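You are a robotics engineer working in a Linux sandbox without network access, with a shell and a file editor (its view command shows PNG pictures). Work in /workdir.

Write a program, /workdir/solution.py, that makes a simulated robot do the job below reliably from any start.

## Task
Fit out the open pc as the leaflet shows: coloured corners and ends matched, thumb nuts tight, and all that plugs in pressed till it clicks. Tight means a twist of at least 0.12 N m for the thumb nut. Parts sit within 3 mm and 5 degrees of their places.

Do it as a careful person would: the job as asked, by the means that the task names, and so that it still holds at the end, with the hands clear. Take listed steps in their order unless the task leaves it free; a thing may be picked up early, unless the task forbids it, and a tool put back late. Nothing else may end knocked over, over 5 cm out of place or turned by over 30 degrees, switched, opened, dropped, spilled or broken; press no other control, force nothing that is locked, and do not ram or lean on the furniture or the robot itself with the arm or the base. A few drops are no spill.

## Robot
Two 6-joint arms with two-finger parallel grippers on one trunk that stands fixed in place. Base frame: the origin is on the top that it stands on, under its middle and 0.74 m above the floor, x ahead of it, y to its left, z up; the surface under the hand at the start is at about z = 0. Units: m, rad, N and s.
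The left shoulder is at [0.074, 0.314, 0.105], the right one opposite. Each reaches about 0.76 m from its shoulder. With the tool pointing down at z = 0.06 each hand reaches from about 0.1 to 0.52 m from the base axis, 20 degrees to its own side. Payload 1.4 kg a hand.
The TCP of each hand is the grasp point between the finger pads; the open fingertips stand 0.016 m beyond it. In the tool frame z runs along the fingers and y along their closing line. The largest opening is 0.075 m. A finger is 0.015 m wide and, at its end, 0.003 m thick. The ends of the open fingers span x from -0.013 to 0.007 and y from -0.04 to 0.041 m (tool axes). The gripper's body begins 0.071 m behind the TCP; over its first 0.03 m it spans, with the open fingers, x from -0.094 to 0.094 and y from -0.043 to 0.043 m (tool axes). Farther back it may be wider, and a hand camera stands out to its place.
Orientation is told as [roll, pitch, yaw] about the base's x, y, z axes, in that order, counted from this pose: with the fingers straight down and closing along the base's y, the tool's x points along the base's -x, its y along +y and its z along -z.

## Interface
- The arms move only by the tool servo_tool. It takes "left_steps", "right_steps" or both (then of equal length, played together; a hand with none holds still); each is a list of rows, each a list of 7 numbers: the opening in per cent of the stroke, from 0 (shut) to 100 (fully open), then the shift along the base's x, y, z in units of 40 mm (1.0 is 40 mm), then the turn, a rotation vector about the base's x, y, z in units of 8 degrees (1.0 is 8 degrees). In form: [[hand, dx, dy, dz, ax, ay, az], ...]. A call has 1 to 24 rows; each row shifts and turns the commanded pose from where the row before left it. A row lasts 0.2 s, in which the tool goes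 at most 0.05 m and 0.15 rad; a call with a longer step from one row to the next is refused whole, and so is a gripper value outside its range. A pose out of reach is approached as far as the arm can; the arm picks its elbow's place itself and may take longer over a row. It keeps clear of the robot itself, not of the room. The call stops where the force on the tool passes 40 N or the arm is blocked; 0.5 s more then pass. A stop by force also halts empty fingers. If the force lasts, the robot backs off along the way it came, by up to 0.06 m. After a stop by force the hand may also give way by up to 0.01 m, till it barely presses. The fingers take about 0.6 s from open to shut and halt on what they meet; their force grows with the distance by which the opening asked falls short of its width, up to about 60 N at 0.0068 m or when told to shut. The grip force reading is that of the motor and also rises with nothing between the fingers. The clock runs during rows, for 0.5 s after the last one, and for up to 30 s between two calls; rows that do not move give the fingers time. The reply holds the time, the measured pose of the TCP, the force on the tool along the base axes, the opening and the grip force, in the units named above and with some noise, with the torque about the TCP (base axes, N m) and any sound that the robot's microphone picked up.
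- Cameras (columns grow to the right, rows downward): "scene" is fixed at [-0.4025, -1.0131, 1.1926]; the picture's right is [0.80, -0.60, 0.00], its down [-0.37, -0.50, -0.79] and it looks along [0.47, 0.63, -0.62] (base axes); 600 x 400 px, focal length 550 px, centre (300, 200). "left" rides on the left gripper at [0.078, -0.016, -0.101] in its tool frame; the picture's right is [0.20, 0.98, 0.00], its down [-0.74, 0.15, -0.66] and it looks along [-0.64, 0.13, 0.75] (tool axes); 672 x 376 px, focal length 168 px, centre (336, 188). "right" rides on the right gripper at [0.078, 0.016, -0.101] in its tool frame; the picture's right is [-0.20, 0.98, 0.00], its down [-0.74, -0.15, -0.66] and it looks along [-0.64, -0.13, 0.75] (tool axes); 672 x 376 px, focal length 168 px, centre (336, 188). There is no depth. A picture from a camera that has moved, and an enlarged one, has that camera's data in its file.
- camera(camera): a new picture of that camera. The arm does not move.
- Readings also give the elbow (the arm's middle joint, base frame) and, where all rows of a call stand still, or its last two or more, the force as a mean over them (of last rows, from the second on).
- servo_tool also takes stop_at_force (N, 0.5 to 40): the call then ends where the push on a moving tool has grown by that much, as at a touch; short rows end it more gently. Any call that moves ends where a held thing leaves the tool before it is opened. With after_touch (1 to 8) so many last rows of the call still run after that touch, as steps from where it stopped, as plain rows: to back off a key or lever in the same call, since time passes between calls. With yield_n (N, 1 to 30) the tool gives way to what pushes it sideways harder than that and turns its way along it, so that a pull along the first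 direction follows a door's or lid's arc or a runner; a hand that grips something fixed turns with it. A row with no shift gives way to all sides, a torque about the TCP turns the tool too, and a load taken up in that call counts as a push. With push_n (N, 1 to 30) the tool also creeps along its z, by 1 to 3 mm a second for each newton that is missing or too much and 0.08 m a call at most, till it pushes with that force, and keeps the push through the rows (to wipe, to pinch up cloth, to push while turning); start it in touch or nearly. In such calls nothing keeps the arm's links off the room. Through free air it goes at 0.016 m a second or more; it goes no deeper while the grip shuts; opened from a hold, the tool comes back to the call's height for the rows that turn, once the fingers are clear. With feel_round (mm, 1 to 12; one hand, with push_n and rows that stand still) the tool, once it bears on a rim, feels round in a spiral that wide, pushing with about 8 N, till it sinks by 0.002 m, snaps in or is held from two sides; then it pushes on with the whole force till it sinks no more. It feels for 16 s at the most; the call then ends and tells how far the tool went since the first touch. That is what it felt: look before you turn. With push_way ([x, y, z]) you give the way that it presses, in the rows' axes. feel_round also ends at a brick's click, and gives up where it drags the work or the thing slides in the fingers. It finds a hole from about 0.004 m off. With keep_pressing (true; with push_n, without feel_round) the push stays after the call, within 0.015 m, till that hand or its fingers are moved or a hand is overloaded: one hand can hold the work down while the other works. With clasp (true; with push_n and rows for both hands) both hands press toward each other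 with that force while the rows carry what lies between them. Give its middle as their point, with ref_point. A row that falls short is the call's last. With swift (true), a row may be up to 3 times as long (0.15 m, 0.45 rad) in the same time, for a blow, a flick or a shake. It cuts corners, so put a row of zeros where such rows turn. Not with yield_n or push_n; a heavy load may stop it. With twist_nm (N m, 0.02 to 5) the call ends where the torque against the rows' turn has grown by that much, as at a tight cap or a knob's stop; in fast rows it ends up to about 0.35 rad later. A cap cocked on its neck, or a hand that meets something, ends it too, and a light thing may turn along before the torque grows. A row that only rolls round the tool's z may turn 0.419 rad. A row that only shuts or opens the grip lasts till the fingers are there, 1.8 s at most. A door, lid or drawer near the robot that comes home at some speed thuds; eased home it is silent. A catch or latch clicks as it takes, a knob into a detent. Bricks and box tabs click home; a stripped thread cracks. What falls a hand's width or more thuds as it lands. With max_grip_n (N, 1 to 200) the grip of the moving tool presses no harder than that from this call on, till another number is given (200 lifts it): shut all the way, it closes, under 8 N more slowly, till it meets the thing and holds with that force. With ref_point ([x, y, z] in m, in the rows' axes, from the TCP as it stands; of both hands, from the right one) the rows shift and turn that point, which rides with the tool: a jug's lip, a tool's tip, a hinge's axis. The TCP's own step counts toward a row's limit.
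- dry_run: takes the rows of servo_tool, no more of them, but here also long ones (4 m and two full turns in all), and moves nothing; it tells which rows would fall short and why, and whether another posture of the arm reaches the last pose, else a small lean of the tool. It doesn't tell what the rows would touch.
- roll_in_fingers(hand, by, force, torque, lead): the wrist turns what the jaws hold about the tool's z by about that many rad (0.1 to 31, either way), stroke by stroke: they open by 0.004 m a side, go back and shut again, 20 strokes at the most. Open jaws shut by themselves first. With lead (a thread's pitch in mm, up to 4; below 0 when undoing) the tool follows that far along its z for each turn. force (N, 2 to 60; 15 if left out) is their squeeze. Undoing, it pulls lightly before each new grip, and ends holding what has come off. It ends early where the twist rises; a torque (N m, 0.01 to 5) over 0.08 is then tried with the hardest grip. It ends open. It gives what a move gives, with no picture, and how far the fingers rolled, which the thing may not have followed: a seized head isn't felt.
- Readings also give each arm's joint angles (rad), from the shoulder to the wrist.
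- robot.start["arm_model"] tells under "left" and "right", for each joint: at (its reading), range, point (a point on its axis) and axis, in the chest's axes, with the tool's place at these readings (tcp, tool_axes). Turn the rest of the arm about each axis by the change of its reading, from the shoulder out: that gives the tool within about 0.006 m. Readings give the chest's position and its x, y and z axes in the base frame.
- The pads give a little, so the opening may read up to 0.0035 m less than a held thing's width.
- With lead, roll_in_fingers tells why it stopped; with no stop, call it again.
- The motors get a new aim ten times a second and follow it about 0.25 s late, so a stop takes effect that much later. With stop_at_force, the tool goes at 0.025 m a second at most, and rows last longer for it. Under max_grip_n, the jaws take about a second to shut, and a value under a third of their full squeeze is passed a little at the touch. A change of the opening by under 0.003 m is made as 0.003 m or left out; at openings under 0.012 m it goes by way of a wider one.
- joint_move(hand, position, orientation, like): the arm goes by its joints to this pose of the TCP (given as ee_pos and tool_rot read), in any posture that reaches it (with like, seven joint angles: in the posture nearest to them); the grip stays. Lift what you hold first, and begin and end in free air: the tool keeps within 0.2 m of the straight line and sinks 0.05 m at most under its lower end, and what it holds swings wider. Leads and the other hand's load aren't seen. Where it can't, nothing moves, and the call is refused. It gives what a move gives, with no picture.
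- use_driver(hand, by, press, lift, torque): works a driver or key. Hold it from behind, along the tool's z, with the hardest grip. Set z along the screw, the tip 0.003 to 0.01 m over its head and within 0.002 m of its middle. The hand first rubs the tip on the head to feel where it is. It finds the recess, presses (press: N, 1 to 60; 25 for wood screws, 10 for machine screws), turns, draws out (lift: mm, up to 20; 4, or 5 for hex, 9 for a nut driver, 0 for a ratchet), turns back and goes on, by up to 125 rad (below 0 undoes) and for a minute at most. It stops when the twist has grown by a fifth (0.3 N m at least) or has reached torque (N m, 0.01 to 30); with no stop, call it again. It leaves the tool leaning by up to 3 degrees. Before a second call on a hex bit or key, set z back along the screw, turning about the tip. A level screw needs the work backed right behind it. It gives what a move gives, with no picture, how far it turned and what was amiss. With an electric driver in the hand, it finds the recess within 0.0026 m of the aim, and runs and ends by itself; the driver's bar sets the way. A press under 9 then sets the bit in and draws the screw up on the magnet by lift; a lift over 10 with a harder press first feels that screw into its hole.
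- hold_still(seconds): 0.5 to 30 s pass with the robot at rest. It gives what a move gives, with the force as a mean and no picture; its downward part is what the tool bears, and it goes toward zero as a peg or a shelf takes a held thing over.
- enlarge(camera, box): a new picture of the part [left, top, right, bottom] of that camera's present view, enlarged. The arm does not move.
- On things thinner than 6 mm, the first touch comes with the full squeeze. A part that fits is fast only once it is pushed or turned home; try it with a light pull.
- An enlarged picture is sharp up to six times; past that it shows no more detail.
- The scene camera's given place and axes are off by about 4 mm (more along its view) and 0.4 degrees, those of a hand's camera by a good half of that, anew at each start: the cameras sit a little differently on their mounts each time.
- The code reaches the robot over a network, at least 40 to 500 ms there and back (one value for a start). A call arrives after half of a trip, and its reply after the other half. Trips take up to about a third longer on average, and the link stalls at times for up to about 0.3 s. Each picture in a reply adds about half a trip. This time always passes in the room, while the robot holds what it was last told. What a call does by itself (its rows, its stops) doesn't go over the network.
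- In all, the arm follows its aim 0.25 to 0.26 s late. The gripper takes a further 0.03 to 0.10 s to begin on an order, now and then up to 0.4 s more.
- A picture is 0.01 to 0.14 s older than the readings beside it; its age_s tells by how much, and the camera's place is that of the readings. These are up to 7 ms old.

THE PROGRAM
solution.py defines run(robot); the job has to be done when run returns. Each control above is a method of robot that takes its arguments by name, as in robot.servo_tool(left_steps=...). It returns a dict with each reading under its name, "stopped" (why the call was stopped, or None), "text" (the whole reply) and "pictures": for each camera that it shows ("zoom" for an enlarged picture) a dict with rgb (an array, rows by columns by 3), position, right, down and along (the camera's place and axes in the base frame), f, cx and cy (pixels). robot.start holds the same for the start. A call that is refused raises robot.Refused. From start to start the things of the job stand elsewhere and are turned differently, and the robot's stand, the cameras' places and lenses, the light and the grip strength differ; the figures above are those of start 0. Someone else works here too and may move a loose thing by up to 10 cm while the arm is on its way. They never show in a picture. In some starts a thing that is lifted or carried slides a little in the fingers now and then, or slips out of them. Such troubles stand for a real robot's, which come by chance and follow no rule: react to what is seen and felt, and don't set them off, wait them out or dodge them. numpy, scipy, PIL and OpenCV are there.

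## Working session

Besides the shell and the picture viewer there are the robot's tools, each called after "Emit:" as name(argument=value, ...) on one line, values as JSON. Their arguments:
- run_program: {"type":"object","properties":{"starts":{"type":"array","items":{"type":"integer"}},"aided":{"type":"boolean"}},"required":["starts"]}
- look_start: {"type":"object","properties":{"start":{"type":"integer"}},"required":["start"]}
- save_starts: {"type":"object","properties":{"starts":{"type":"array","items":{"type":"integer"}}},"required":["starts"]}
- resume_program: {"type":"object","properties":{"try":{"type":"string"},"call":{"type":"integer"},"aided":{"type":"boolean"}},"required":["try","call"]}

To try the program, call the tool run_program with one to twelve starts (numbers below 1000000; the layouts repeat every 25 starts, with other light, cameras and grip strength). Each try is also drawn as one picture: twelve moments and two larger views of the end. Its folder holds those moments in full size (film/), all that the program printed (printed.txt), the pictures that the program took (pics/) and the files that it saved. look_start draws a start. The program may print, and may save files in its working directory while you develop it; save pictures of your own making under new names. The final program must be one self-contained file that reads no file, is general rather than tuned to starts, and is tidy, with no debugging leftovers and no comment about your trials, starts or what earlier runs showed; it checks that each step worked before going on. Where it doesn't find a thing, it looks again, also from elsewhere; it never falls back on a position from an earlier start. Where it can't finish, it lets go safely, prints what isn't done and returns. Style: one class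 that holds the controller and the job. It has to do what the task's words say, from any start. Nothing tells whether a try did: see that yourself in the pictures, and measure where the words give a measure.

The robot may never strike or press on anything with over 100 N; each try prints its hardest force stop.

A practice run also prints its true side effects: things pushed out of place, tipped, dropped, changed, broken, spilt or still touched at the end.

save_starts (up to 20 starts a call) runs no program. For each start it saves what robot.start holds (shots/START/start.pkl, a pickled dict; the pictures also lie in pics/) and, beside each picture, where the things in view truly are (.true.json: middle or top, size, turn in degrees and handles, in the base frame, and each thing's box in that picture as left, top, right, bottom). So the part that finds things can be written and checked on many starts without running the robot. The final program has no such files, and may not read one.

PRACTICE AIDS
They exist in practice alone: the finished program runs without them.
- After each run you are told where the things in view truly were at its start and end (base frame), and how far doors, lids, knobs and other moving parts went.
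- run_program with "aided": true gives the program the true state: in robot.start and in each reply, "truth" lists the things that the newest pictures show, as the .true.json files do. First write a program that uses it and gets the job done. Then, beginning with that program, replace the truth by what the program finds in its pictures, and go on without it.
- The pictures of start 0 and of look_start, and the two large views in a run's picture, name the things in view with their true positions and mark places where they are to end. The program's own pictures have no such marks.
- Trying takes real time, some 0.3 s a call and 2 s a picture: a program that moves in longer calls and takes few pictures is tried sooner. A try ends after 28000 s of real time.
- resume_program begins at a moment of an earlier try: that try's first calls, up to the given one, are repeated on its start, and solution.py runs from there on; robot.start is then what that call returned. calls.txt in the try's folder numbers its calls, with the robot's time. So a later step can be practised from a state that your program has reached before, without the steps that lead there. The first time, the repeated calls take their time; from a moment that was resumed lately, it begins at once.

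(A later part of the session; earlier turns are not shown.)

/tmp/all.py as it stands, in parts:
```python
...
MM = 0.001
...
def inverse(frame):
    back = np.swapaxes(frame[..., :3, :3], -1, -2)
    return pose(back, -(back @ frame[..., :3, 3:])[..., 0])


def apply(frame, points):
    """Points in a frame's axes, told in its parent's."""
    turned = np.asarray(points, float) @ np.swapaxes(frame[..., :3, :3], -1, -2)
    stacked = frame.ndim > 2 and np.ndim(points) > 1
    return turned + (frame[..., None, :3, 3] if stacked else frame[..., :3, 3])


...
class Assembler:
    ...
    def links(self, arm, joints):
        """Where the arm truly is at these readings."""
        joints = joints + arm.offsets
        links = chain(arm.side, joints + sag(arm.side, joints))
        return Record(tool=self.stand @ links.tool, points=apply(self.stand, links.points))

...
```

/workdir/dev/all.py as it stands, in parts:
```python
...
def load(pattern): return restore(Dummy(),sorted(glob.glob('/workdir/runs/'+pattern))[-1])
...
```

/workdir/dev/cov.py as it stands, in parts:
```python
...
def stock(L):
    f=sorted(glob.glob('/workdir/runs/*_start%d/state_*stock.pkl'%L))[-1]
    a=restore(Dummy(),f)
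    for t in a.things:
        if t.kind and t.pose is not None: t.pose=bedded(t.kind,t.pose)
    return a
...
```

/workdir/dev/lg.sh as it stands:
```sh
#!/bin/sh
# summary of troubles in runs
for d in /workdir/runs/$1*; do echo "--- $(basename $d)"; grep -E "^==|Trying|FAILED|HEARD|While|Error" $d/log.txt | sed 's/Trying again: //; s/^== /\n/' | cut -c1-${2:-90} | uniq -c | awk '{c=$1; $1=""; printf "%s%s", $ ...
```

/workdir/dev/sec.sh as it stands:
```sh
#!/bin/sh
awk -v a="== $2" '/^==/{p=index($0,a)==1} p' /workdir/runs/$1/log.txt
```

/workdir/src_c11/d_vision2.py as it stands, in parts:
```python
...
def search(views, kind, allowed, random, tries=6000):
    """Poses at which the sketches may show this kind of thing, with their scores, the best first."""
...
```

```bash
cd /workdir; sh dev/lg.sh 043 100; sh dev/sec.sh 043_start25 6.1 | grep -v register | cut -c1-150 | head -60
```

```text
--- 043_start25
; 0.0 processor
 4.0 small heat sink; the small heat sink is not where it was.
 6.1 memory module; FAILED memory module Budget('calls')
--- 043_start26
; 0.0 processor
 1.0 large heat sink; the large heat sink could not be got at.
 2.2 thumb nut; the left arm was held up (left hand out of reach, approached as far as the arm can).
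 3.0 red cooler fan; the right arm was held up (right hand out of reach, approached as far as the arm can).
 6.0 memory module; FAILED memory module Budget('calls')
 9.0 disk drive; the left arm was held up (left hand out of reach, approached as far as the arm can).
--- 043_start28
; 0.0 processor
 1.0 large heat sink; the large heat sink is not where it was.
 9.0 disk drive; the right arm was held up (right hand out of reach, approached as far as the arm can).; While clearing the hands, the right arm was held up (right hand out of reach, approached as far as t; the right arm was held up (right hand out of reach, approached as far as the arm can).; While clearing the hands, the right arm was held up (right hand out of reach, approached as far as t; the right arm was held up (right hand out of reach, approached as far as the arm can).; While clearing the hands, the right arm was held up (right hand out of reach, approached as far as t; the right arm was held up (right hand out of reach, approached as far as the arm can).; While clearing the hands, the right arm was held up (right hand out of reach, approached as far as t; the right arm was held up (right hand out of reach, approached as far as the arm can).; While clearing the hands, the right arm was held up (right hand out of reach, approached as far as t; the right arm was held up (right hand out of reach, approached as far as the arm can).; While clearing the hands, the right arm was held up (right hand out of reach, approached as far as t; the right arm was held up (right hand out of reach, approached as far as the arm can).; While clearing the hands, the right arm was held up (right hand out of reach, approached as far as t; the right arm was held up (right hand out of reach, approached as far as the arm can).; While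 clearing the hands, the right arm was held up (right hand out of reach, approached as far as t; the right arm was held up (right hand out of reach, approached as far as the arm can).; While clearing the hands, the right arm was held up (right hand out of reach, approached as far as t; the right arm was held up (right hand out of reach, approached as far as the arm can).; While clearing the hands, the right arm was held up (right hand out of reach, approached as far as t; the right arm was held up (right hand out of reach, approached as far as the arm can).; While clearing the hands, the right arm was held up (right hand out of reach, approached as far as t; the right arm was held up (right hand out of reach, approached as far as the arm can).; While clearing the hands, the right arm was held up (right hand out of reach, approached as far as t; the right arm was held up (right hand out of reach, approached as far as the arm can).; While clearing the hands, the right arm was held up (right hand out of reach, approached as far as t; FAILED disk drive Trouble(Trouble('the right arm was held up (right hand out of reach, approached as; While clearing the hands, the right arm was held up (right hand out of reach, approached as far as t
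 9.1 disk drive; the right arm was held up (right hand out of reach, approached as far as the arm can).; While clearing the hands, the right arm was held up (right hand out of reach, approached as far as t; the right arm was held up (right hand out of reach, approached as far as the arm can).; While clearing the hands, the right arm was held up (right hand out of reach, approached as far as t; the right arm was held up (right hand out of reach, approached as far as the arm can).; While clearing the hands, the right arm was held up (right hand out of reach, approached as far as t; the right arm was held up (right hand out of reach, approached as far as the arm can).; While clearing the hands, the right arm was held up (right hand out of reach, approached as far as t; the right arm was held up (right hand out of reach, approached as far as the arm can).; While clearing the hands, the right arm was held up (right hand out of reach, approached as far as t; the right arm was held up (right hand out of reach, approached as far as the arm can).; While clearing the hands, the right arm was held up (right hand out of reach, approached as far as t; the right arm was held up (right hand out of reach, approached as far as the arm can).; While clearing the hands, the right arm was held up (right hand out of reach, approached as far as t; the right arm was held up (right hand out of reach, approached as far as the arm can).; While clearing the hands, the right arm was held up (right hand out of reach, approached as far as t; the right arm was held up (right hand out of reach, approached as far as the arm can).; While clearing the hands, the right arm was held up (right hand out of reach, approached as far as t; the right arm was held up (right hand out of reach, approached as far as the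 arm can).; While clearing the hands, the right arm was held up (right hand out of reach, approached as far as t; the right arm was held up (right hand out of reach, approached as far as the arm can).; While clearing the hands, the right arm was held up (right hand out of reach, approached as far as t; the right arm was held up (right hand out of reach, approached as far as the arm can).; While clearing the hands, the right arm was held up (right hand out of reach, approached as far as t; the right arm was held up (right hand out of reach, approached as far as the arm can).; While clearing the hands, the right arm was held up (right hand out of reach, approached as far as t; FAILED disk drive Trouble(Trouble('the right arm was held up (right hand out of reach, approached as; While clearing the hands, the right arm was held up (right hand out of reach, approached as far as t
 10.0 power supply; there is no clear way for the right arm.; While clearing the hands, the right arm was held up (right hand out of reach, approached as far as t; the right arm was held up (right hand out of reach, approached as far as the arm can).; While clearing the hands, the right arm was held up (right hand out of reach, approached as far as t; the right arm was held up (right hand out of reach, approached as far as the arm can).; While clearing the hands, the right arm was held up (right hand out of reach, approached as far as t; the right arm was held up (right hand out of reach, approached as far as the arm can).; While clearing the hands, the right arm was held up (right hand out of reach, approached as far as t; the right arm was held up (right hand out of reach, approached as far as the arm can).; While clearing the hands, the right arm was held up (right hand out of reach, approached as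 far as t; the right arm was held up (right hand out of reach, approached as far as the arm can).; While clearing the hands, the right arm was held up (right hand out of reach, approached as far as t; the right arm was held up (right hand out of reach, approached as far as the arm can).; While clearing the hands, the right arm was held up (right hand out of reach, approached as far as t; the right arm was held up (right hand out of reach, approached as far as the arm can).; While clearing the hands, the right arm was held up (right hand out of reach, approached as far as t; the right arm was held up (right hand out of reach, approached as far as the arm can).; While clearing the hands, the right arm was held up (right hand out of reach, approached as far as t; the right arm was held up (right hand out of reach, approached as far as the arm can).; While clearing the hands, the right arm was held up (right hand out of reach, approached as far as t; the right arm was held up (right hand out of reach, approached as far as the arm can).; While clearing the hands, the right arm was held up (right hand out of reach, approached as far as t; the right arm was held up (right hand out of reach, approached as far as the arm can).; While clearing the hands, the right arm was held up (right hand out of reach, approached as far as t; the right arm was held up (right hand out of reach, approached as far as the arm can).; While clearing the hands, the right arm was held up (right hand out of reach, approached as far as t; FAILED power supply Trouble(Trouble('the right arm was held up (right hand out of reach, approached; While clearing the hands, the right arm was held up (right hand out of reach, approached as far as t x2;
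--- 043_start29
; 0.0 processor
 6.0 memory module; FAILED memory module Budget('calls')
 10.0 power supply; the power supply is not where it was.; the power supply slipped out of the fingers.;
--- 043_start31
; 0.0 processor
 2.1 thumb nut; the left arm was held up (left hand out of reach, approached as far as the arm can).; FAILED thumb nut Budget('calls')
--- 043_start33
; 0.0 processor; the processor slipped out of the fingers.
 3.0 red cooler fan; the red cooler fan is not where it was.
--- 043_start34
; 0.0 processor
 2.2 thumb nut; the thumb nut is not where it was.
 6.1 memory module; FAILED memory module Budget('calls')
 9.1 disk drive; the left arm was held up (left hand out of reach, approached as far as the arm can).; [1842] HEARD thud; the left arm was held up (stopped in row 19 (left hand): the arm was blocked; the commanded pose is; the seat of the disk drive could not be made out.; the PC was not found. x10; FAILED disk drive Trouble(Trouble('the PC was not found'))
 10.0 power supply; the PC was not found. x4; there is no clear way for the left arm.; FAILED power supply Budget('calls');
--- 043_start37
; 0.0 processor
 2.3 thumb nut; the thumb nut slipped out of the fingers.; the thumb nut could not be got at.
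 7.0 network card; the network card slipped out of the fingers.
 8.0 graphics card; the graphics card was missed by the fingers.
--- 043_start38
; 0.0 processor
--- 043_start39
; 0.0 processor
 2.3 thumb nut; the thumb nut could not be got at.
 6.0 memory module; the memory module was missed by the fingers.; the right hand could not get at the memory module.; the right arm was held up (right hand out of reach, approached as far as the arm can).; the right hand could not get at the memory module.
--- 043_start40
; 0.0 processor
 2.0 thumb nut; the thumb nut is not where it was.
 2.3 thumb nut; FAILED thumb nut Budget('calls')
--- 043_start41
; 0.0 processor
== 6.1 memory module
[1245] plan memory module holds [24, 0] ends [1.2 5.1] cost 7.0 left insert
[1252] inspect memory module found 0.52 merit 0.34 [-0.2 -0.  -0.7  2.5 -0.5  1.3] at [199.6 430.7  12.3] rivals 0.58 0.83
[1261] load memory module views 1 found 0.55 width 6.2 [-0.  -0.2  0.2 -0.2 -0.3  0.2]
[1261] plan memory module holds [1] ends [1.2 5.1] cost 6.1 left insert
[1269] load memory module views 2 found 0.48 width 6.2 [ 0.1  0.4  0.   0.1 -0.1 -0.7]
[1275] load memory module views 2 found 0.46 width 6.2 [-1.7 -0.   0.3 -0.2  0.  -0.1]
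[1294] touch [-0.1 -0.  -0.  -0.1 -0.2  3.9] F [ 5.1 -1.4 10.2] 
[1296] load memory module views 2 found 0.53 width 6.2 [-0.7  0.   0.1  0.   0.1 -0. ]
[1296]   seen [ 0.6  0.  -0.2 -0.3  0.9  5.7] height 5.7 peck [0. 0.]
[1318] touch [-0.2  0.   0.  -0.3  0.5  5.9] F [0.9 0.9 6.7] 
[1320] load memory module views 2 found 0.52 width 6.2 [-0.1  0.   0.2  0.1  0.  -0. ]
[1320]   seen [-0.   0.1 -0.2 -0.2  1.3  5.5] height 5.6 peck [0. 0.]
[1345] touch [-0.4 -0.2 -0.1 -0.2 -1.7  0.6] F [-1.4 -0.3  2.5] 
[1347] load memory module views 2 found 0.43 width 6.2 [ 0.1  0.1 -0.2 -0.  -0.1  0.1]
[1347]   seen [-0.9 -0.1  0.1 -0.6 -4.6  0.9] height 1.1 peck [0. 0.]
[1366] touch [-0.4 -0.2  0.  -0.3 -0.5  4. ] F [ 3.1 -0.5 11.2] 
[1368] load memory module views 2 found 0.49 width 6.2 [-0.1  0.1  0.1  0.   0.1 -0. ]
[1368]   seen [-0.2 -0.  -0.1 -0.1  1.2  5.1] height 5.2 peck [0. 0.]
[1369]    press 8 moved [-0.2 -0.9  0.3] F [3.4 2.6 9.5]
[1370]    press 16 moved [-0.3 -0.8 -1.5] F [-0.2  2.3 16. ]
[1371]    press 22 moved [ 0.4 -1.  -5.5] F [ 0.1  2.8 20.2]
[1372]    press 27 moved [ 0.1 -0.5 -7.3] F [ 1.1  2.5 25.1]
[1373]    press 31 moved [-0.5  0.1 -9.4] F [-1.9  3.1 28.4]
[1374]    press 35 moved [ -1.    0.1 -13. ] F [ 2.7  2.2 31.5]
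[1375] STOPPED stopped in row 6 (left hand): the arm was blocked; the commanded pose is now the measured one
[1376] anchored [ 0.2 -0.3  0.1 -0.9 -0.3 -0.7] F [-1.2  1.9  0.1]
[1376]    press 38 moved [ 0.4 -1.3 -1.9] F [-1.2  1.9  0.1]
[1376] pressed 38 F [-1.2  1.9  0.1] silent
[1381] load memory module views 2 found 0.48 width 6.2 [-0.1  2.  -0.4  0.1  0.  -0.3]
[1400] touch [-0.4 -0.3 -0.  -0.2 -0.   4.9] F [-0.6  1.2 -2.6] 
[1402] load memory module views 2 found 0.51 width 6.2 [-0.1 -0.1  0.3  0.  -0.   0. ]
[1402]   seen [-0.3 -0.5 -0.2  0.1  1.2  5.4] height 5.9 peck [0. 0.]
[1415] touch [ 0.  -0.  -0.2 -0.6  0.6  4.9] F [ 3.1 -1.1  4.7] 
[1417] load memory module views 2 found 0.49 width 6.2 [ 0.  -0.1  0.  -0.   0.   0. ]
[1417]   seen [ 0.  -0.1 -0.2 -0.4  1.5  5.9] height 6.0 peck [0. 0.]
[1432] touch [-0.  -0.2 -0.   0.  -1.3  6.9] F [ 5.5 -2.2  5.1] 
[1434] load memory module views 2 found 0.48 width 6.2 [ 0.4  0.  -0.2 -0.  -0.1  0. ]
[1434]   seen [-0.5 -0.2  0.3  0.3 -2.   6.7] height 6.9 peck [0. 0.]
[1445] touch [ 0.1 -0.1 -0.2 -0.1  0.6  6.6] F [ 4.4 -2.3  4.3] 
[1447] load memory module views 2 found 0.46 width 6.2 [-0.2  0.1  0.1  0.   0.  -0.1]
[1447]   seen [ 0.3 -0.1 -0.3 -0.1  1.2  6.6] height 6.8 peck [0. 0.]
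[1448]    press 8 moved [-0.  -0.9 -2.1] F [-1.1  3.8  7.4]
[1449]    press 16 moved [-0.1 -0.8 -4.3] F [ 0.7  2.8 14.1]
[1450]    press 22 moved [ 0.1 -0.5 -8.3] F [ 1.6  2.  18.5]
[1451]    press 27 moved [ -0.1  -0.3 -10.1] F [ 2.   2.4 23.9]
[1452]    press 31 moved [ -0.9   0.3 -11.8] F [ 1.2  2.3 26.3]
[1453]    press 35 moved [ -1.3   0.  -15.5] F [ 2.3  0.5 30.6]
[1454]    press 38 moved [ -1.6   0.3 -17. ] F [ 1.  -0.3 32.5]
[1455] STOPPED stopped in row 5 (left hand): the arm was blocked; the commanded pose is now the measured one
[1456] anchored [ 0.1 -0.2 -0.1 -0.4 -0.7 -1. ] F [ 6.9 -2.4  2.2]
[1456]    press 41 moved [-0.1 -1.2 -5.2] F [ 6.9 -2.4  2.2]
[1456] pressed 41 F [ 6.9 -2.4  2.2] silent
[1461] load memory module views 2 found 0.48 width 6.2 [-0.1  1.5 -0.1  0.2  0.  -0.2]
[1480] touch [-0.5 -0.  -0.1  1.   0.1  4.6] F [ 2.8 -1.2 -1.4] 
[1482] load memory module views 2 found 0.48 width 6.2 [-0.1 -0.1  0.  -0.1  0.   0.1]
[1482]   seen [-0.3  0.  -0.2 -0.1  1.3  4.9] height 4.9 peck [1.3 0. ]
[1501] touch [-0.   0.2 -0.1  0.6  0.3  3.1] F [2.  1.1 8.1] 
[1503] load memory module views 2 found 0.47 width 6.2 [-0.1  0.1  0.1 -0.   0.  -0.1]
[1503]   seen [-0.   0.2 -0.1  1.3  1.4  4.6] height 4.8 peck [1.3 0. ]
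```

```bash
cd /workdir; f(){ sh dev/sec.sh $1 $2 | grep -E "plan|touch|  seen|pressed|stirred|Trying" | sed 's/memory module//; s/ \+/ /g' | cut -c1-110; }; f 043_start25 6.1 | tail -n +19 | head -22; echo; f 043_start26 6.0 | head -44
```

```text
[1447] seen [ 0.3 -0.1 -0.3 -0.1 1.2 6.6] height 6.8 peck [0. 0.]
[1456] pressed 41 F [ 6.9 -2.4 2.2] silent
[1480] touch [-0.5 -0. -0.1 1. 0.1 4.6] F [ 2.8 -1.2 -1.4] 
[1482] seen [-0.3 0. -0.2 -0.1 1.3 4.9] height 4.9 peck [1.3 0. ]
[1501] touch [-0. 0.2 -0.1 0.6 0.3 3.1] F [2. 1.1 8.1] 
[1503] seen [-0. 0.2 -0.1 1.3 1.4 4.6] height 4.8 peck [1.3 0. ]
[1525] touch [-0.3 -0. -0.1 1.1 0.5 6.3] F [5.1 0.6 7.6] 
[1527] seen [-0.3 -0.1 -0.2 1.2 1.3 5.8] height 5.9 peck [1.3 0. ]
[1550] touch [-0.1 -0.1 0.1 1.1 0.1 0. ] F [-1.6 -0.1 7.7] 
[1552] seen [-0.5 -0. -0. -0.9 -4.5 1. ] height 1.0 peck [1.3 0. ]
[1568] touch [-0.1 -0.2 -0. -1.2 -0.4 6. ] F [ 3.8 -2.1 8.2] 
[1570] seen [-0. -0.2 -0.1 -0.2 1.4 5.9] height 6.1 peck [-1.3 0. ]
[1589] touch [-0.1 -0.1 -0.1 -1.6 0.2 5. ] F [0.1 0.9 9.4] 
[1591] seen [ 0. -0. -0.2 -1.3 1.2 5.5] height 5.5 peck [-1.3 0. ]
[1613] touch [-0.3 0.1 -0. -1.6 0.4 6.1] F [-1. 2.1 6.8] 
[1615] seen [-0.1 0.2 -0.2 -1.4 1.5 5.5] height 5.7 peck [-1.3 0. ]
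[1637] touch [-0.1 -0.2 0. -1.1 1.1 5.3] F [3. 0.9 7.7] 
[1639] seen [-0. -0.2 -0.2 -1.3 1.3 5.4] height 5.6 peck [-1.3 0. ]
[1647] pressed 38 F [-4.3 2.3 -1.8] silent

[1062] plan holds [24, 14] ends [9. 1.2] cost 11.0 right hand_over
[1062] plan holds [24, 14] ends [9. 1.2] cost 11.1 right hand_over
[1067] plan holds [24, 14] ends [9. 1.2] cost 11.1 right hand_over
[1067] plan holds [24, 14] ends [9. 1.2] cost 11.1 right hand_over
[1071] plan holds [24, 14] ends [9. 1.2] cost 10.8 right hand_over
[1071] plan holds [24, 14] ends [9. 1.2] cost 10.6 right hand_over
[1086] plan holds [1] ends [9. 1.2] cost 10.3 right hand_over
[1111] plan holds [1] ends [9. 1.2] cost 15.3 left hand_over
[1135] plan holds [1] ends [9. 1.2] cost 10.2 right hand_over
[1164] plan holds [1] ends [9. 1.2] cost 15.7 left hand_over
[1189] plan holds [1] ends [9. 1.2] cost 10.6 right hand_over
[1216] plan holds [1] ends [9. 1.2] cost 6.1 left hand_over
[1240] plan holds [1] ends [9. 1.2] cost 1.2 right insert
[1269] touch [ 0.1 -0.2 0. 0.4 0.2 2.3] F [-1.1 -0.5 10. ] 
[1271] seen [-0. -0.1 0.1 1.1 0. 5.3] height 5.5 peck [0. 0.]
[1290] touch [ 0. -0.1 0.1 -0.7 0.2 5.1] F [-2.8 -0.9 9.3] 
[1292] seen [ 0.1 -0.2 0.1 -0.6 0.1 4.3] height 4.5 peck [0. 0.]
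[1301] pressed 44 F [ 0.1 -0.3 36.9] silent
[1325] touch [-0.1 0.3 0.1 -2.1 -1.5 3.7] F [-0.4 0. -4.4] 
[1327] seen [-0.3 0.5 0.3 -0.8 0.3 2.6] height 3.2 peck [0. 0.]
[1336] pressed 44 F [-0.2 0.8 35.9] silent
[1360] touch [-0. -0.1 0. -0.2 -0.8 3.5] F [-2.1 -1.8 -5.5] 
[1362] seen [-0. 0.2 0.2 -1.2 0.4 3. ] height 3.3 peck [1.3 0. ]
[1371] pressed 44 F [ 0.7 0.3 37.3] silent
[1396] touch [ 0.1 0.1 0.1 -2.6 -0.6 3.6] F [-0.9 -0.3 -1.8] 
[1398] seen [-0. -0.1 0.3 -0.8 0.3 2.4] height 2.5 peck [-1.3 0. ]
[1409] pressed 47 F [-1.5 0. -0.1] silent
[1434] touch [-0.2 0.3 0. -1.7 0.1 2.8] F [-0.8 -1.2 -2.8] 
[1436] seen [-0.5 0.2 0.2 -0.8 0. 2.6] height 2.9 peck [0. 1.3]
[1447] pressed 47 F [-0.3 0.5 -1.7] silent
[1473] touch [-0.1 0.1 0.1 -1.4 -1.6 2.6] F [-3.6 -0.9 -3.1] 
[1475] seen [-0.2 0.1 0.2 -0.7 0.2 2.7] height 2.8 peck [ 0. -1.3]
```

```bash
cd /workdir; f(){ sh dev/sec.sh $1 $2 | grep -E "plan|  seen|pressed|stirred|Trying" | sed 's/memory module//; s/ \+/ /g' | cut -c1-110; }; f 043_start29 6.0 | head -28; echo; f 043_start34 6.1 | head -28
```

```text
[1014] plan holds [24, 0] ends [1.1 8.9] cost 1.5 left insert
[1014] plan holds [24, 0] ends [1.1 8.9] cost 1.6 left insert
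[1029] plan holds [1] ends [1.1 8.9] cost 1.1 left insert
[1050] seen [ 0.6 0.1 -0. 0.7 2.4 6.2] height 6.4 peck [0. 0.]
[1066] seen [-0.6 -0.1 -0.1 -0.1 -1.5 7. ] height 7.2 peck [0. 0.]
[1077] seen [-0. -0.3 0. 0.5 -1.2 7.1] height 7.4 peck [0. 0.]
[1086] pressed 44 F [ 1.7 -3.5 36.4] silent
[1113] seen [ 0.3 0.3 0. -0.8 2.2 4.3] height 4.7 peck [0. 0.]
[1137] seen [ 0.1 -0.3 -0. 0.2 2. 7.2] height 7.6 peck [0. 0.]
[1156] seen [-0.7 -0.2 0.1 1. -1.6 6.9] height 7.2 peck [0. 0.]
[1175] seen [-0. -0.2 -0.1 -0.7 -1.6 7.1] height 7.3 peck [0. 0.]
[1196] seen [ 0.4 -0.2 -0. 2.1 2.1 6.4] height 6.6 peck [1.3 0. ]
[1216] seen [-0.6 -0.2 0.1 0.5 -2.1 7. ] height 7.2 peck [1.3 0. ]
[1238] seen [ 0.3 0. -0. 1.4 2.2 6. ] height 6.0 peck [1.3 0. ]
[1264] seen [-0.4 -0.2 -0.2 1.1 -3.7 1.4] height 1.6 peck [1.3 0. ]
[1287] seen [ 0.3 0.4 0.2 -0.6 2.4 4.3] height 4.8 peck [-1.3 0. ]
[1311] seen [ 0.3 0.2 0.1 -0.9 2.2 5.2] height 5.4 peck [-1.3 0. ]
[1335] seen [ 0.2 -0.3 -0.1 -1.2 2.3 5.8] height 6.1 peck [-1.3 0. ]
[1360] seen [-0.7 -0.3 -0.1 -2.1 -4.2 1.1] height 1.5 peck [-1.3 0. ]
[1382] seen [ 0.1 0. -0.1 1.4 2.2 5.6] height 5.6 peck [0. 1.3]
[1406] seen [0. 0. 0.1 1.4 2.3 6.3] height 6.3 peck [0. 1.3]
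[1430] seen [-0. -0.3 0. 0.9 2.3 5.9] height 6.2 peck [0. 1.3]

[1032] plan holds [24, 0] ends [0.6 7.3] cost 5.7 left insert
[1046] plan holds [1] ends [0.6 7.3] cost 4.6 left insert
[1072] seen [ 0.2 -0.1 0. -0.4 0. 5.7] height 5.9 peck [0. 0.]
[1081] pressed 41 F [ 1.8 -2. 0.6] silent
[1111] seen [-0.3 0.3 -0. -1.3 -0.4 4.1] height 4.5 peck [0. 0.]
[1135] seen [ 0.1 -0.2 -0. -1.7 -0.4 5.3] height 5.5 peck [0. 0.]
[1160] seen [-0.5 -0.2 0.1 1.4 -0. 4.2] height 4.5 peck [0. 0.]
[1184] seen [-0.2 -0.4 0.1 1.4 -0.1 5.1] height 5.7 peck [0. 0.]
[1193] pressed 41 F [ 0.8 -1. -0.5] silent
[1220] seen [ 0. -0.4 0. 0.7 -0.3 4.3] height 4.7 peck [1.3 0. ]
[1229] pressed 41 F [-0.6 -0.1 -0.5] silent
[1258] seen [-0.1 -0.2 -0. -1.5 -0.4 4.7] height 4.9 peck [-1.3 0. ]
[1265] pressed 35 F [ 3.5 -1.8 1.5] silent
[1296] seen [-0.5 0.1 -0. 0.1 -0.2 5.7] height 5.8 peck [0. 1.3]
[1315] seen [-0.2 -0.2 0. 0.6 -0.3 6.2] height 6.4 peck [0. 1.3]
[1332] seen [-0.2 -0.1 -0.1 0.6 -0.3 6. ] height 6.1 peck [0. 1.3]
[1348] seen [-0.6 0.1 -0.1 0.5 -0.3 5.6] height 5.7 peck [0. 1.3]
[1361] seen [ 0.2 -0.1 0. -0.3 -0.3 6.3] height 6.5 peck [ 0. -1.3]
[1375] seen [-0.1 -0.4 -0. 1.1 -0.2 5.5] height 5.9 peck [ 0. -1.3]
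[1390] seen [ 0.1 -0.1 -0.1 0.8 -0.2 5.5] height 5.7 peck [ 0. -1.3]
[1404] seen [ 0.2 0.2 -0. -0.7 -0.3 5.6] height 5.9 peck [ 0. -1.3]
[1414] pressed 44 F [-2.3 2. -0.5] silent
[1452] seen [ 0.1 0. -0. 1.2 -0.6 4.1] height 4.1 peck [2. 2.]
```

```bash
cd /workdir; sh dev/sec.sh 043_start29 6.0 | grep -E "register left|touch|  seen|load" | sed 's/memory module//; s/ \+/ /g' | cut -c1-110 | head -48; grep -n -B1 -A3 "^PLAY\|^def sag" src/e_arm.py; sed -n 1,30p src/e_arm.py
```

```text
[1029] load views 1 found 0.51 width 6.1 [ 0.1 0.5 -0.2 -0.9 -0.5 -0.2]
[1034] register left found 0.59 [0.5 0.1 0. ] [ 0.6 -1. -0.3]
[1035] load views 2 found 0.42 width 6.1 [-2.8 -0.6 0.2 -0.1 1. -0.4]
[1039] register left found 0.60 [0.5 0.1 0. ] [ 0.7 -0.6 -0.1]
[1040] load views 2 found 0.48 width 6.1 [ 0. -0.3 0.4 0.3 -0.5 -0.1]
[1048] touch [ 0.4 -0.1 0. 0.4 1.5 5.6] F [0.5 1.1 4.3] 
[1049] register left found 0.59 [0.6 0.1 0.1] [1. 0.4 0.3]
[1050] load views 2 found 0.49 width 6.1 [-0.1 0.1 0.1 0. -0.1 -0.1]
[1050] seen [ 0.6 0.1 -0. 0.7 2.4 6.2] height 6.4 peck [0. 0.]
[1064] touch [-0.2 -0.1 -0.1 -0.1 -1. 7. ] F [ 0. -0.7 3.3] 
[1065] register left found 0.59 [0.5 0.1 0.1] [1. 0.1 0.3]
[1066] load views 2 found 0.49 width 6.1 [ 0.3 0. -0.1 0. -0.1 0. ]
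[1066] seen [-0.6 -0.1 -0.1 -0.1 -1.5 7. ] height 7.2 peck [0. 0.]
[1075] touch [-0.1 -0.2 -0. 0.6 -0.7 7. ] F [ 3.9 -0.9 5.2] 
[1076] register left found 0.59 [0.4 0.1 0.1] [ 0.9 -0.5 0.3]
[1077] load views 2 found 0.48 width 6.1 [-0. -0. -0. 0. 0. -0.1]
[1077] seen [-0. -0.3 0. 0.5 -1.2 7.1] height 7.4 peck [0. 0.]
[1090] register left found 0.58 [ 0.4 0.1 -0. ] [ 0.8 -1.7 -0.5]
[1091] load views 2 found 0.49 width 6.1 [-0. 0.9 0.1 -0.1 -0.1 -0.3]
[1111] touch [-0.1 0. 0.1 -0.1 0.4 4.2] F [-1. 0.5 -1.7] 
[1112] register left found 0.57 [ 0.6 0.2 -0. ] [ 0.3 -0.1 -0.4]
[1113] load views 2 found 0.46 width 6.1 [-0.1 0.2 0.1 0. 0. 0. ]
[1113] seen [ 0.3 0.3 0. -0.8 2.2 4.3] height 4.7 peck [0. 0.]
[1135] touch [ 0.2 -0.2 -0.2 -0.4 2. 6.5] F [2.1 0.4 3.1] 
[1136] register left found 0.59 [0.5 0.1 0. ] [0.9 0. 0.3]
[1137] load views 2 found 0.44 width 6.1 [-0. -0. -0.1 0. 0. -0. ]
[1137] seen [ 0.1 -0.3 -0. 0.2 2. 7.2] height 7.6 peck [0. 0.]
[1154] touch [-0.4 -0.1 0. 0.4 -1.7 6.4] F [-2.5 1.6 6.4] 
[1155] register left found 0.59 [0.4 0.1 0.1] [1.4 0.3 0.9]
[1156] load views 2 found 0.47 width 6.1 [ 0.3 -0. -0.1 -0. -0.1 -0. ]
[1156] seen [-0.7 -0.2 0.1 1. -1.6 6.9] height 7.2 peck [0. 0.]
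[1173] touch [ 0. -0.2 0. 0.1 -0.2 7.1] F [0.7 0.2 8.9] 
[1174] register left found 0.58 [ 0.4 0.1 -0. ] [ 0.6 -1. 0.8]
[1175] load views 2 found 0.50 width 6.1 [ 0. 0. 0. 0. -0. 0.]
[1175] seen [-0. -0.2 -0.1 -0.7 -1.6 7.1] height 7.3 peck [0. 0.]
[1194] touch [-0.1 -0.2 0. 1.4 0.4 6. ] F [-1. 0.8 9.8] 
[1195] register left found 0.59 [0.4 0.1 0.1] [1.3 0.5 1.2]
[1196] load views 2 found 0.49 width 6.1 [-0.4 -0. 0.2 -0. 0.1 -0.1]
[1196] seen [ 0.4 -0.2 -0. 2.1 2.1 6.4] height 6.6 peck [1.3 0. ]
[1214] touch [-0.2 -0.4 -0. 0.8 -1.6 7.2] F [ 1.3 -0.9 10.4] 
[1215] register left found 0.60 [0.5 0. 0.1] [1.1 0.2 0.9]
[1216] load views 2 found 0.46 width 6.1 [ 0.4 0.3 -0.2 0. -0.1 0. ]
[1216] seen [-0.6 -0.2 0.1 0.5 -2.1 7. ] height 7.2 peck [1.3 0. ]
[1236] touch [-0.3 -0. 0. 1.3 0.7 5.8] F [-0.6 2.5 9.8] 
[1237] register left found 0.58 [0.5 0.1 0.1] [1.2 1.4 1. ]
[1238] load views 2 found 0.49 width 6.1 [-0.4 0. 0.1 -0. 0.1 -0. ]
[1238] seen [ 0.3 0. -0. 1.4 2.2 6. ] height 6.0 peck [1.3 0. ]
[1262] touch [ 0.1 -0.3 -0.1 1.7 -0.8 0.9] F [-3.4 1.1 9.3] 
8-FRICTION = np.array([0.5, 0.9, 1.2, 0.11, 0.08, 0.1])    # N m
9:PLAY = np.array([2, 0.4, 0.2, 0.2, 0.4, 0.3]) * 1e-3    # how far each link trails its motor
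10-SAG = np.array([0, 0, 0, 0.054, 0.054, 0.054])    # rad for each m of lever of the gripper's weight
11-UPPER_ARM, FOREARM, WRIST = 0.264, (0.245, 0.0, 0.06), 0.074
12-TCP_FROM_WRIST = np.array([0.044, 0.0, 0.1662])
--
59-
60:def sag(side, joints):
61-    links = chain(side, joints)
62-    lever = apply(links.tool, [-0.035, 0, -0.11])[..., None, :] - links.points
63-    return SAG * (links.axes * np.cross(lever, -UP)).sum(-1)

# ---------------------------------------------------------------- the arms

JOINT_LOW = np.array([-2.583, -1.536, 0.45, -1.536, 0.3, -2.059])
JOINT_HIGH = np.array([3.019, 2.059, 3.054, 1.536, 2.84, 2.059])
STIFFNESS = np.array([80, 80, 80, 10, 10, 10])    # N m for each rad by which a joint trails its command
MOST_LEAD = np.array([0.19, 0.19, 0.19, 0.32, 0.4, 0.4])    # beyond which the robot takes an arm to be blocked
FRICTION = np.array([0.5, 0.9, 1.2, 0.11, 0.08, 0.1])    # N m
PLAY = np.array([2, 0.4, 0.2, 0.2, 0.4, 0.3]) * 1e-3    # how far each link trails its motor
SAG = np.array([0, 0, 0, 0.054, 0.054, 0.054])    # rad for each m of lever of the gripper's weight
UPPER_ARM, FOREARM, WRIST = 0.264, (0.245, 0.0, 0.06), 0.074
TCP_FROM_WRIST = np.array([0.044, 0.0, 0.1662])
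STROKE = 0.075
TIP = 0.016    # from the TCP to the fingertips
PAD = np.array([0.0, 0.0, 0.009])    # where the fingers bear on a part
SLACK = 0.005    # between each open finger and a part


def shoulder(side):
    return np.array([0.06, 0.3 * side, 0.105])


def chain(side, joints):
    """The tool's pose at these joint angles, with a point on each joint's axis and that axis."""
    q = np.moveaxis(joints, -1, 0)
    turn = spin(Z, -side * q[0])
    points = [shoulder(side) + 0 * turn[..., X], shoulder(side) + 0.02 * turn[..., X]]
    axes = [-side * turn[..., Z]] + [turn[..., Y]] * 3
    for angle, link in ((q[1], (0, 0, UPPER_ARM)), (q[2] - math.pi / 2, FOREARM),
                        (q[3] - math.pi / 2, (0, 0, -WRIST))):
```

```bash
cd /workdir; cat > dev/raw.py <<'EOF'
exec(open('/workdir/dev/all.py').read())
def raws(run,lo=0,hi=1e9):
    f=open('/workdir/runs/'+run+'/raw.pk','rb')
    while True:
        try: r=pickle.load(f)
        except EOFError: return
        if lo<=r[0]<=hi: yield r
if __name__=='__main__' and len(sys.argv)>3:
    run=sys.argv[1]; a=load(run+'/state_*stock.pkl'); ref=np.array(eval(sys.argv[4]))*MM if len(sys.argv)>4 else 0
    for n,side,cmd,q,F,T,name in raws(run,int(sys.argv[2]),int(sys.argv[3])):
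        x=a.arms[side<0]; t=a.links(x,q).tool; p=apply(inverse(a.pc.pose),apply(t,[0,0,0.035]))-ref
        print(n,'LR'[side<0],p*1e3,'lead',np.round((cmd-q)*1e3).astype(int),'q',np.round(q*1e3%100).astype(int),'F',F)
EOF
python3 dev/raw.py 043_start29 1035 1078 "[22.05,-20.5,13.5]"
```

```text
1036 L [21.7 -0.8  9.5] lead [ -4  -9  13 -12 -16  -7] q [80 61  7 29 92 84] F [ 2.  -0.9 -0.2]
1037 L [21.7 -1.4  9.2] lead [ -5 -13   8  -6 -14 -12] q [74 56 17 19 76 84] F [ 0.1 -1.3 -1.1]
1038 L [22.5  0.8 13.2] lead [ -3  -5   2  -1 -14  -5] q [68 42 20 19 76 72] F [ 1.  -1.1 -0.1]
1041 L [22.5  0.4 12.8] lead [ 0  5  5 -8 -9  2] q [65 47 16 22 69 77] F [-1.5  0.6 -1.1]
1042 L [22.9 -0.3  8.4] lead [ 0  3  5 -5 -9 -1] q [68 57 18 15 73 86] F [-1.1  0.5  0.3]
1043 L [22.6 -0.8  8.4] lead [ 1  4  5 -4 -8 -2] q [69 57 18 16 73 87] F [ 0.2  0.3 -0.4]
1044 L [21.6 -1.2  7.2] lead [ 2  1  6 -6 -7 -4] q [71 61 17 18 73 87] F [0.1 0.9 0.1]
1045 L [22.1 -1.3  5.1] lead [ 2  1 10 -9 -6  0] q [72 61 25  7 73 82] F [ 0.6 -0.1  0.7]
1046 L [22.3  0.6  4.6] lead [  3   3  17 -19 -13   2] q [71 61 28  6 81 82] F [2.7 0.2 3.5]
1047 L [22.2  0.3  4.5] lead [  3   4  26 -30 -18   2] q [72 61 28  6 81 84] F [ 1.9 -0.3  3.6]
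1048 L [22.2  0.1  4.3] lead [  4   5  33 -39 -22   3] q [72 61 29  4 80 84] F [0.5 1.1 4.3]
1051 L [22.6  1.2  4.8] lead [ 2  2  0 -1 -3  0] q [70 59 29  5 83 84] F [-2.  -0.3 -1.3]
1052 L [24.3  0.5 11.3] lead [ -1 -16   8  -8  -4   0] q [71 65 95 36 85 84] F [ 0.1  0.  -0.5]
1053 L [25.1 -0.3 12.8] lead [  1 -11  14 -13 -11   3] q [70 58 99 29 81 84] F [ 1.4 -0.5 -0.3]
1054 L [22.7 -2.1  9.1] lead [  0 -12  15 -13 -12   3] q [73 55 18 14 74 87] F [ 1.6 -1.1 -0.5]
1055 L [21.5 -1.9  6.6] lead [  0 -10   8  -7 -14   2] q [73 53 31  4 74 89] F [ 1.8 -0.6 -0.7]
1056 L [21.1 -3.3  7. ] lead [  0  -9   5  -3 -10   0] q [74 53 30  4 69 89] F [-0.1 -0.1 -0.7]
1057 L [21.4 -3.2  8.3] lead [ 0 -8  5 -4 -8 -1] q [74 53 25  9 69 89] F [-0.6 -0.3 -1.7]
1058 L [21.4 -3.   8.3] lead [ 0 -7  5 -3 -6 -2] q [73 52 26  9 69 89] F [ 2.3  0.2 -0.4]
1059 L [21.2 -2.   8.3] lead [ -2  -5   5  -5 -10  -3] q [75 52 25 11 76 89] F [ 0.2  0.  -0.4]
1060 L [21.7 -1.8  5.9] lead [ -2  -3   4  -3 -13  -5] q [74 52 36 98 76 89] F [1.9 0.6 0. ]
1061 L [21.8 -2.2  5.7] lead [ -2   0  11 -11 -12  -6] q [73 54 34 99 73 89] F [-1.7  0.6 -0.7]
1062 L [22.  -1.9  5.6] lead [ -3   2  16 -17 -13  -7] q [72 54 34 98 73 89] F [ 0.5 -0.8  2.6]
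1063 L [22.  -1.8  5.5] lead [ -3   6  21 -22 -13  -9] q [72 53 36 97 73 89] F [ 1.7 -0.6  4. ]
1064 L [22.  -2.1  5.3] lead [ -3   9  24 -26 -10  -7] q [71 53 37 95 69 86] F [ 0.  -0.7  3.3]
1067 L [22.  -1.9  5.8] lead [-1  1  1 -2 -3 -1] q [72 52 36 97 71 87] F [ 0.4 -0.7 -0.5]
1068 L [23.6 -2.9 13.1] lead [ -1 -11   6  -6  -6   0] q [74 53  6 24 74 87] F [-0.4  0.9 -0.8]
1069 L [24.6 -2.5 13.4] lead [-1 -4  5 -3 -3  1] q [75 52  4 23 80 87] F [ 0.6 -0.2  0.8]
1070 L [22.9 -1.8 10.4] lead [ 0 -3  9 -6 -4  2] q [75 54 15 18 80 87] F [-1.2  0.8 -0.1]
1071 L [21.8 -1.6  8. ] lead [ 0 -3  9 -7 -4  1] q [75 56 20 14 80 89] F [ 0.   0.4 -0.7]
1072 L [22.2 -1.9  6.7] lead [  0  -1  13 -10  -5   0] q [76 57 25  7 80 89] F [0.6 0.4 1. ]
1073 L [22.3 -2.1  5.5] lead [  0   1  16 -12  -5  -1] q [76 57 29  2 80 89] F [1.6 0.2 1.7]
1074 L [22.1 -2.5  5.5] lead [ -2   6  20 -16  -6  -2] q [ 77  56  31 100  80  89] F [ 2.4 -0.6  3.8]
1075 L [22.3 -2.2  5.3] lead [ -2   9  24 -20  -6  -3] q [76 56 32 98 79 89] F [ 3.9 -0.9  5.2]
1078 L [20.5  4.   2.9] lead [ -5  31  34  38  34 -11] q [71 63 31 12 95 86] F [ 0.8 -0.8  7.1]
```

```bash
cd /workdir; cat > dev/presses.py <<'EOF'
import sys,re,glob
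for f in sorted(glob.glob('/workdir/runs/%s*/log.txt'%sys.argv[1])):
    out=[]; sec=None; n=0
    for l in open(f):
        if l.startswith('=='): sec=l.split()[1] if sys.argv[2] in l else None; n=0; first=True
        if not sec: continue
        if 'plan' in l and 'insert' in l: cost=re.search(r'cost (\S+) (\w)',l).groups()
        m=re.search(r'  seen \[(.*?)\] height (\S+)',l)
        if m: v=m[1].split(); h=m[2]; n+=1
        m=re.search(r'press (\d+) moved \[(.*?)\] F \[(.*?)\]',l)
        if m and float(m[3].split()[2])>5: last=(m[1],m[2].split()[2],m[3].split()[2])
        m=re.search(r'pressed (\d+) .* (click|silent)',l)
        if m: out.append('%s%s%s#%d x%s y%s h%s F%s %s'%(sec,cost[1],cost[0],n,v[3],v[4],h,last[2],'OK' if m[2]=='click' else 'no'))
    print(f.split('/')[-2][-2:],' | '.join(out[:5]))
EOF
python3 dev/presses.py 04[23] memory; sh dev/sec.sh 043_start26 6.0 | grep -E "press|load" | sed -n 14,34p | cut -c1-110
```

```text
20 6.0l4.3#1 x0.6 y-0.1 h6.2 F23.6 OK | 6.1l0.6#3 x0.9 y-0.4 h6.2 F24.6 OK
21 6.0l4.8#2 x0.5 y0.2 h5.7 F26.5 OK | 6.1l5.2#1 x0.6 y0. h5.8 F26.9 no | 6.1l5.2#2 x0.7 y0.1 h4.1 F25.7 no | 6.1l5.2#4 x0.7 y-0.2 h5.8 F25.8 no | 6.1l5.2#8 x-1.5 y-0.3 h5.7 F21.9 OK
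22 6.0l1.5#1 x-0.2 y0.1 h6.0 F25. OK | 6.1l1.8#2 x-1. y0.1 h6.1 F27.2 OK
23 6.0l1.8#1 x-0.2 y0.4 h5.1 F25.1 OK | 6.1l2.3#1 x0.2 y0.3 h5.6 F23.9 OK
24 6.0l2.7#1 x0.4 y-0.2 h5.9 F23.6 OK | 6.1l1.1#1 x-0.3 y0.4 h5.9 F26.9 OK
27 6.0l1.7#1 x0.5 y0.2 h6.0 F24.5 OK | 6.1l2.4#3 x0. y0.5 h6.4 F23.4 OK
30 6.0l1.7#1 x-0.4 y-0.3 h5.9 F23.2 OK | 6.1l2.3#1 x0.5 y-0.4 h5.9 F24.7 OK
32 6.0l2.7#2 x0.1 y-0.2 h5.7 F23.6 OK | 6.1l2.2#1 x0.3 y0.2 h6.8 F23.8 OK
35 6.0l1.5#1 x0.2 y0.2 h5.7 F24. OK | 6.1l1.3#1 x0.1 y-0.1 h6.0 F26.5 OK
36 6.1l0.3#4 x0.4 y1.3 h7.2 F31.4 OK
43 6.0l1.2#1 x0.3 y0. h6.6 F21.1 OK | 6.1l0.8#1 x0.7 y0.1 h6.7 F22.3 OK
44 6.0l3.0#1 x0.1 y0.6 h6.1 F24.5 OK | 6.1l2.4#1 x0.2 y-0.1 h6.0 F25.4 OK
25 6.0l1.6#4 x-0.3 y0. h6.3 F22.7 OK | 6.1l6.1#4 x-0.1 y1.2 h5.2 F31.5 no | 6.1l6.1#8 x-0.1 y1.2 h6.8 F32.5 no | 6.1l6.1#16 x-1.3 y1.3 h5.6 F31.7 no
26 6.0r1.2#2 x-0.6 y0.1 h4.5 F36.9 no | 6.0r1.2#3 x-0.8 y0.3 h3.2 F35.9 no | 6.0r1.2#4 x-1.2 y0.4 h3.3 F37.3 no | 6.0r1.2#5 x-0.8 y0.3 h2.5 F35.4 no | 6.0r1.2#6 x-0.8 y0. h2.9 F34.8 no
28 6.0l2.4#2 x0.3 y0. h5.9 F26.7 OK | 6.1l1.0#1 x0.4 y0.2 h6.5 F27.3 OK
29 6.0l1.1#3 x0.5 y-1.2 h7.4 F36.4 no | 6.1l0.4#1 x0.2 y0.3 h6.4 F27.2 OK
31 6.0l3.9#1 x-0. y-0.1 h5.7 F23.4 OK | 6.1l3.5#1 x-0.2 y-0.2 h6.0 F24.1 OK
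33 6.0l5.4#1 x-0.5 y0.2 h6.7 F26.9 OK | 6.1l5.0#5 x-0.5 y-0.2 h6.4 F24.4 OK
34 6.0l1.4#2 x0.7 y-0. h6.1 F27.4 OK | 6.1l4.6#1 x-0.4 y0. h5.9 F34.1 no | 6.1l4.6#5 x1.4 y-0.1 h5.7 F34.1 no | 6.1l4.6#6 x0.7 y-0.3 h4.7 F33.1 no | 6.1l4.6#7 x-1.5 y-0.4 h4.9 F27.4 no
37 6.0l2.4#1 x-0. y-0. h5.7 F24.1 OK | 6.1l1.0#1 x0.6 y0. h6.2 F27.6 OK
38 6.0l2.7#1 x-0. y0.2 h7.0 F24.7 OK | 6.1l2.3#1 x0.6 y0. h7.0 F26.6 OK
39 6.0l2.2#1 x-0.3 y0. h6.5 F24.9 OK | 6.1l0.8#1 x0.6 y-0.1 h6.6 F23.6 OK
40 6.0l1.5#1 x0.3 y-0.1 h6.9 F26.1 OK | 6.1l2.3#1 x0.2 y-0.1 h7.3 F28.1 OK
41 6.0l1.0#1 x0.4 y-0.2 h5.9 F24.1 OK | 6.1l0.6#1 x0.2 y-0.3 h6.6 F24.8 OK
[1216] load memory module views 1 found 0.26 width 5.9 [-0.1  0.6 -0.   0.4 -0.2 -1.1]
[1224] load memory module views 2 found 0.61 width 5.9 [ 0.6 -0.7  0.5 -1.6 -0.2  1.2]
[1240] load memory module views 1 found 0.67 width 6.3 [-0.5  0.1  0.   0.4  0.1 -0.1]
[1247] load memory module views 2 found 0.44 width 6.3 [-0.1  0.3  0.1  0.1  0.  -0.5]
[1250] load memory module views 2 found 0.47 width 6.3 [-0.1 -0.1 -0.  -0.1  0.   0. ]
[1271] load memory module views 2 found 0.47 width 6.3 [ 0.1  0.1 -0.1 -0.1  0.1 -0.8]
[1292] load memory module views 2 found 0.43 width 6.3 [-0.  -0.2 -0.  -0.  -0.1  0.6]
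[1293]    press 8 moved [-0.4  0.1  0.1] F [-0.9 -1.   8.5]
[1294]    press 16 moved [-0.7 -0.1 -1.5] F [ 0.8  0.3 15.7]
[1295]    press 22 moved [-0.8 -0.  -3.5] F [ 2.3  1.2 21.9]
[1296]    press 27 moved [-2.1 -0.5 -5.8] F [-1. -1. 25.]
[1297]    press 31 moved [-2.2 -0.6 -8.9] F [-0.2  0.4 26.6]
[1298]    press 35 moved [ -3.2  -1.  -13. ] F [-3.1 -0.4 29. ]
[1299]    press 38 moved [ -3.1  -1.4 -13.5] F [-1.6  0.7 31.2]
[1300]    press 41 moved [ -3.1  -1.4 -13.9] F [ 0.5  0.8 34.2]
[1301]    press 44 moved [ -3.3  -1.5 -14.6] F [ 0.1 -0.3 36.9]
[1301] pressed 44 F [ 0.1 -0.3 36.9] silent
[1306] load memory module views 2 found 0.44 width 5.9 [-0.2  1.8 -0.   0.1  0.1 -1.1]
[1327] load memory module views 2 found 0.44 width 6.3 [ 0.2  0.1  0.4  0.  -0.1  0.7]
[1328]    press 8 moved [-0.3 -2.5 -2.3] F [0.4 2.8 9.8]
[1329]    press 16 moved [-0.8 -2.5 -3.9] F [-1.6  0.9 15.3]
```

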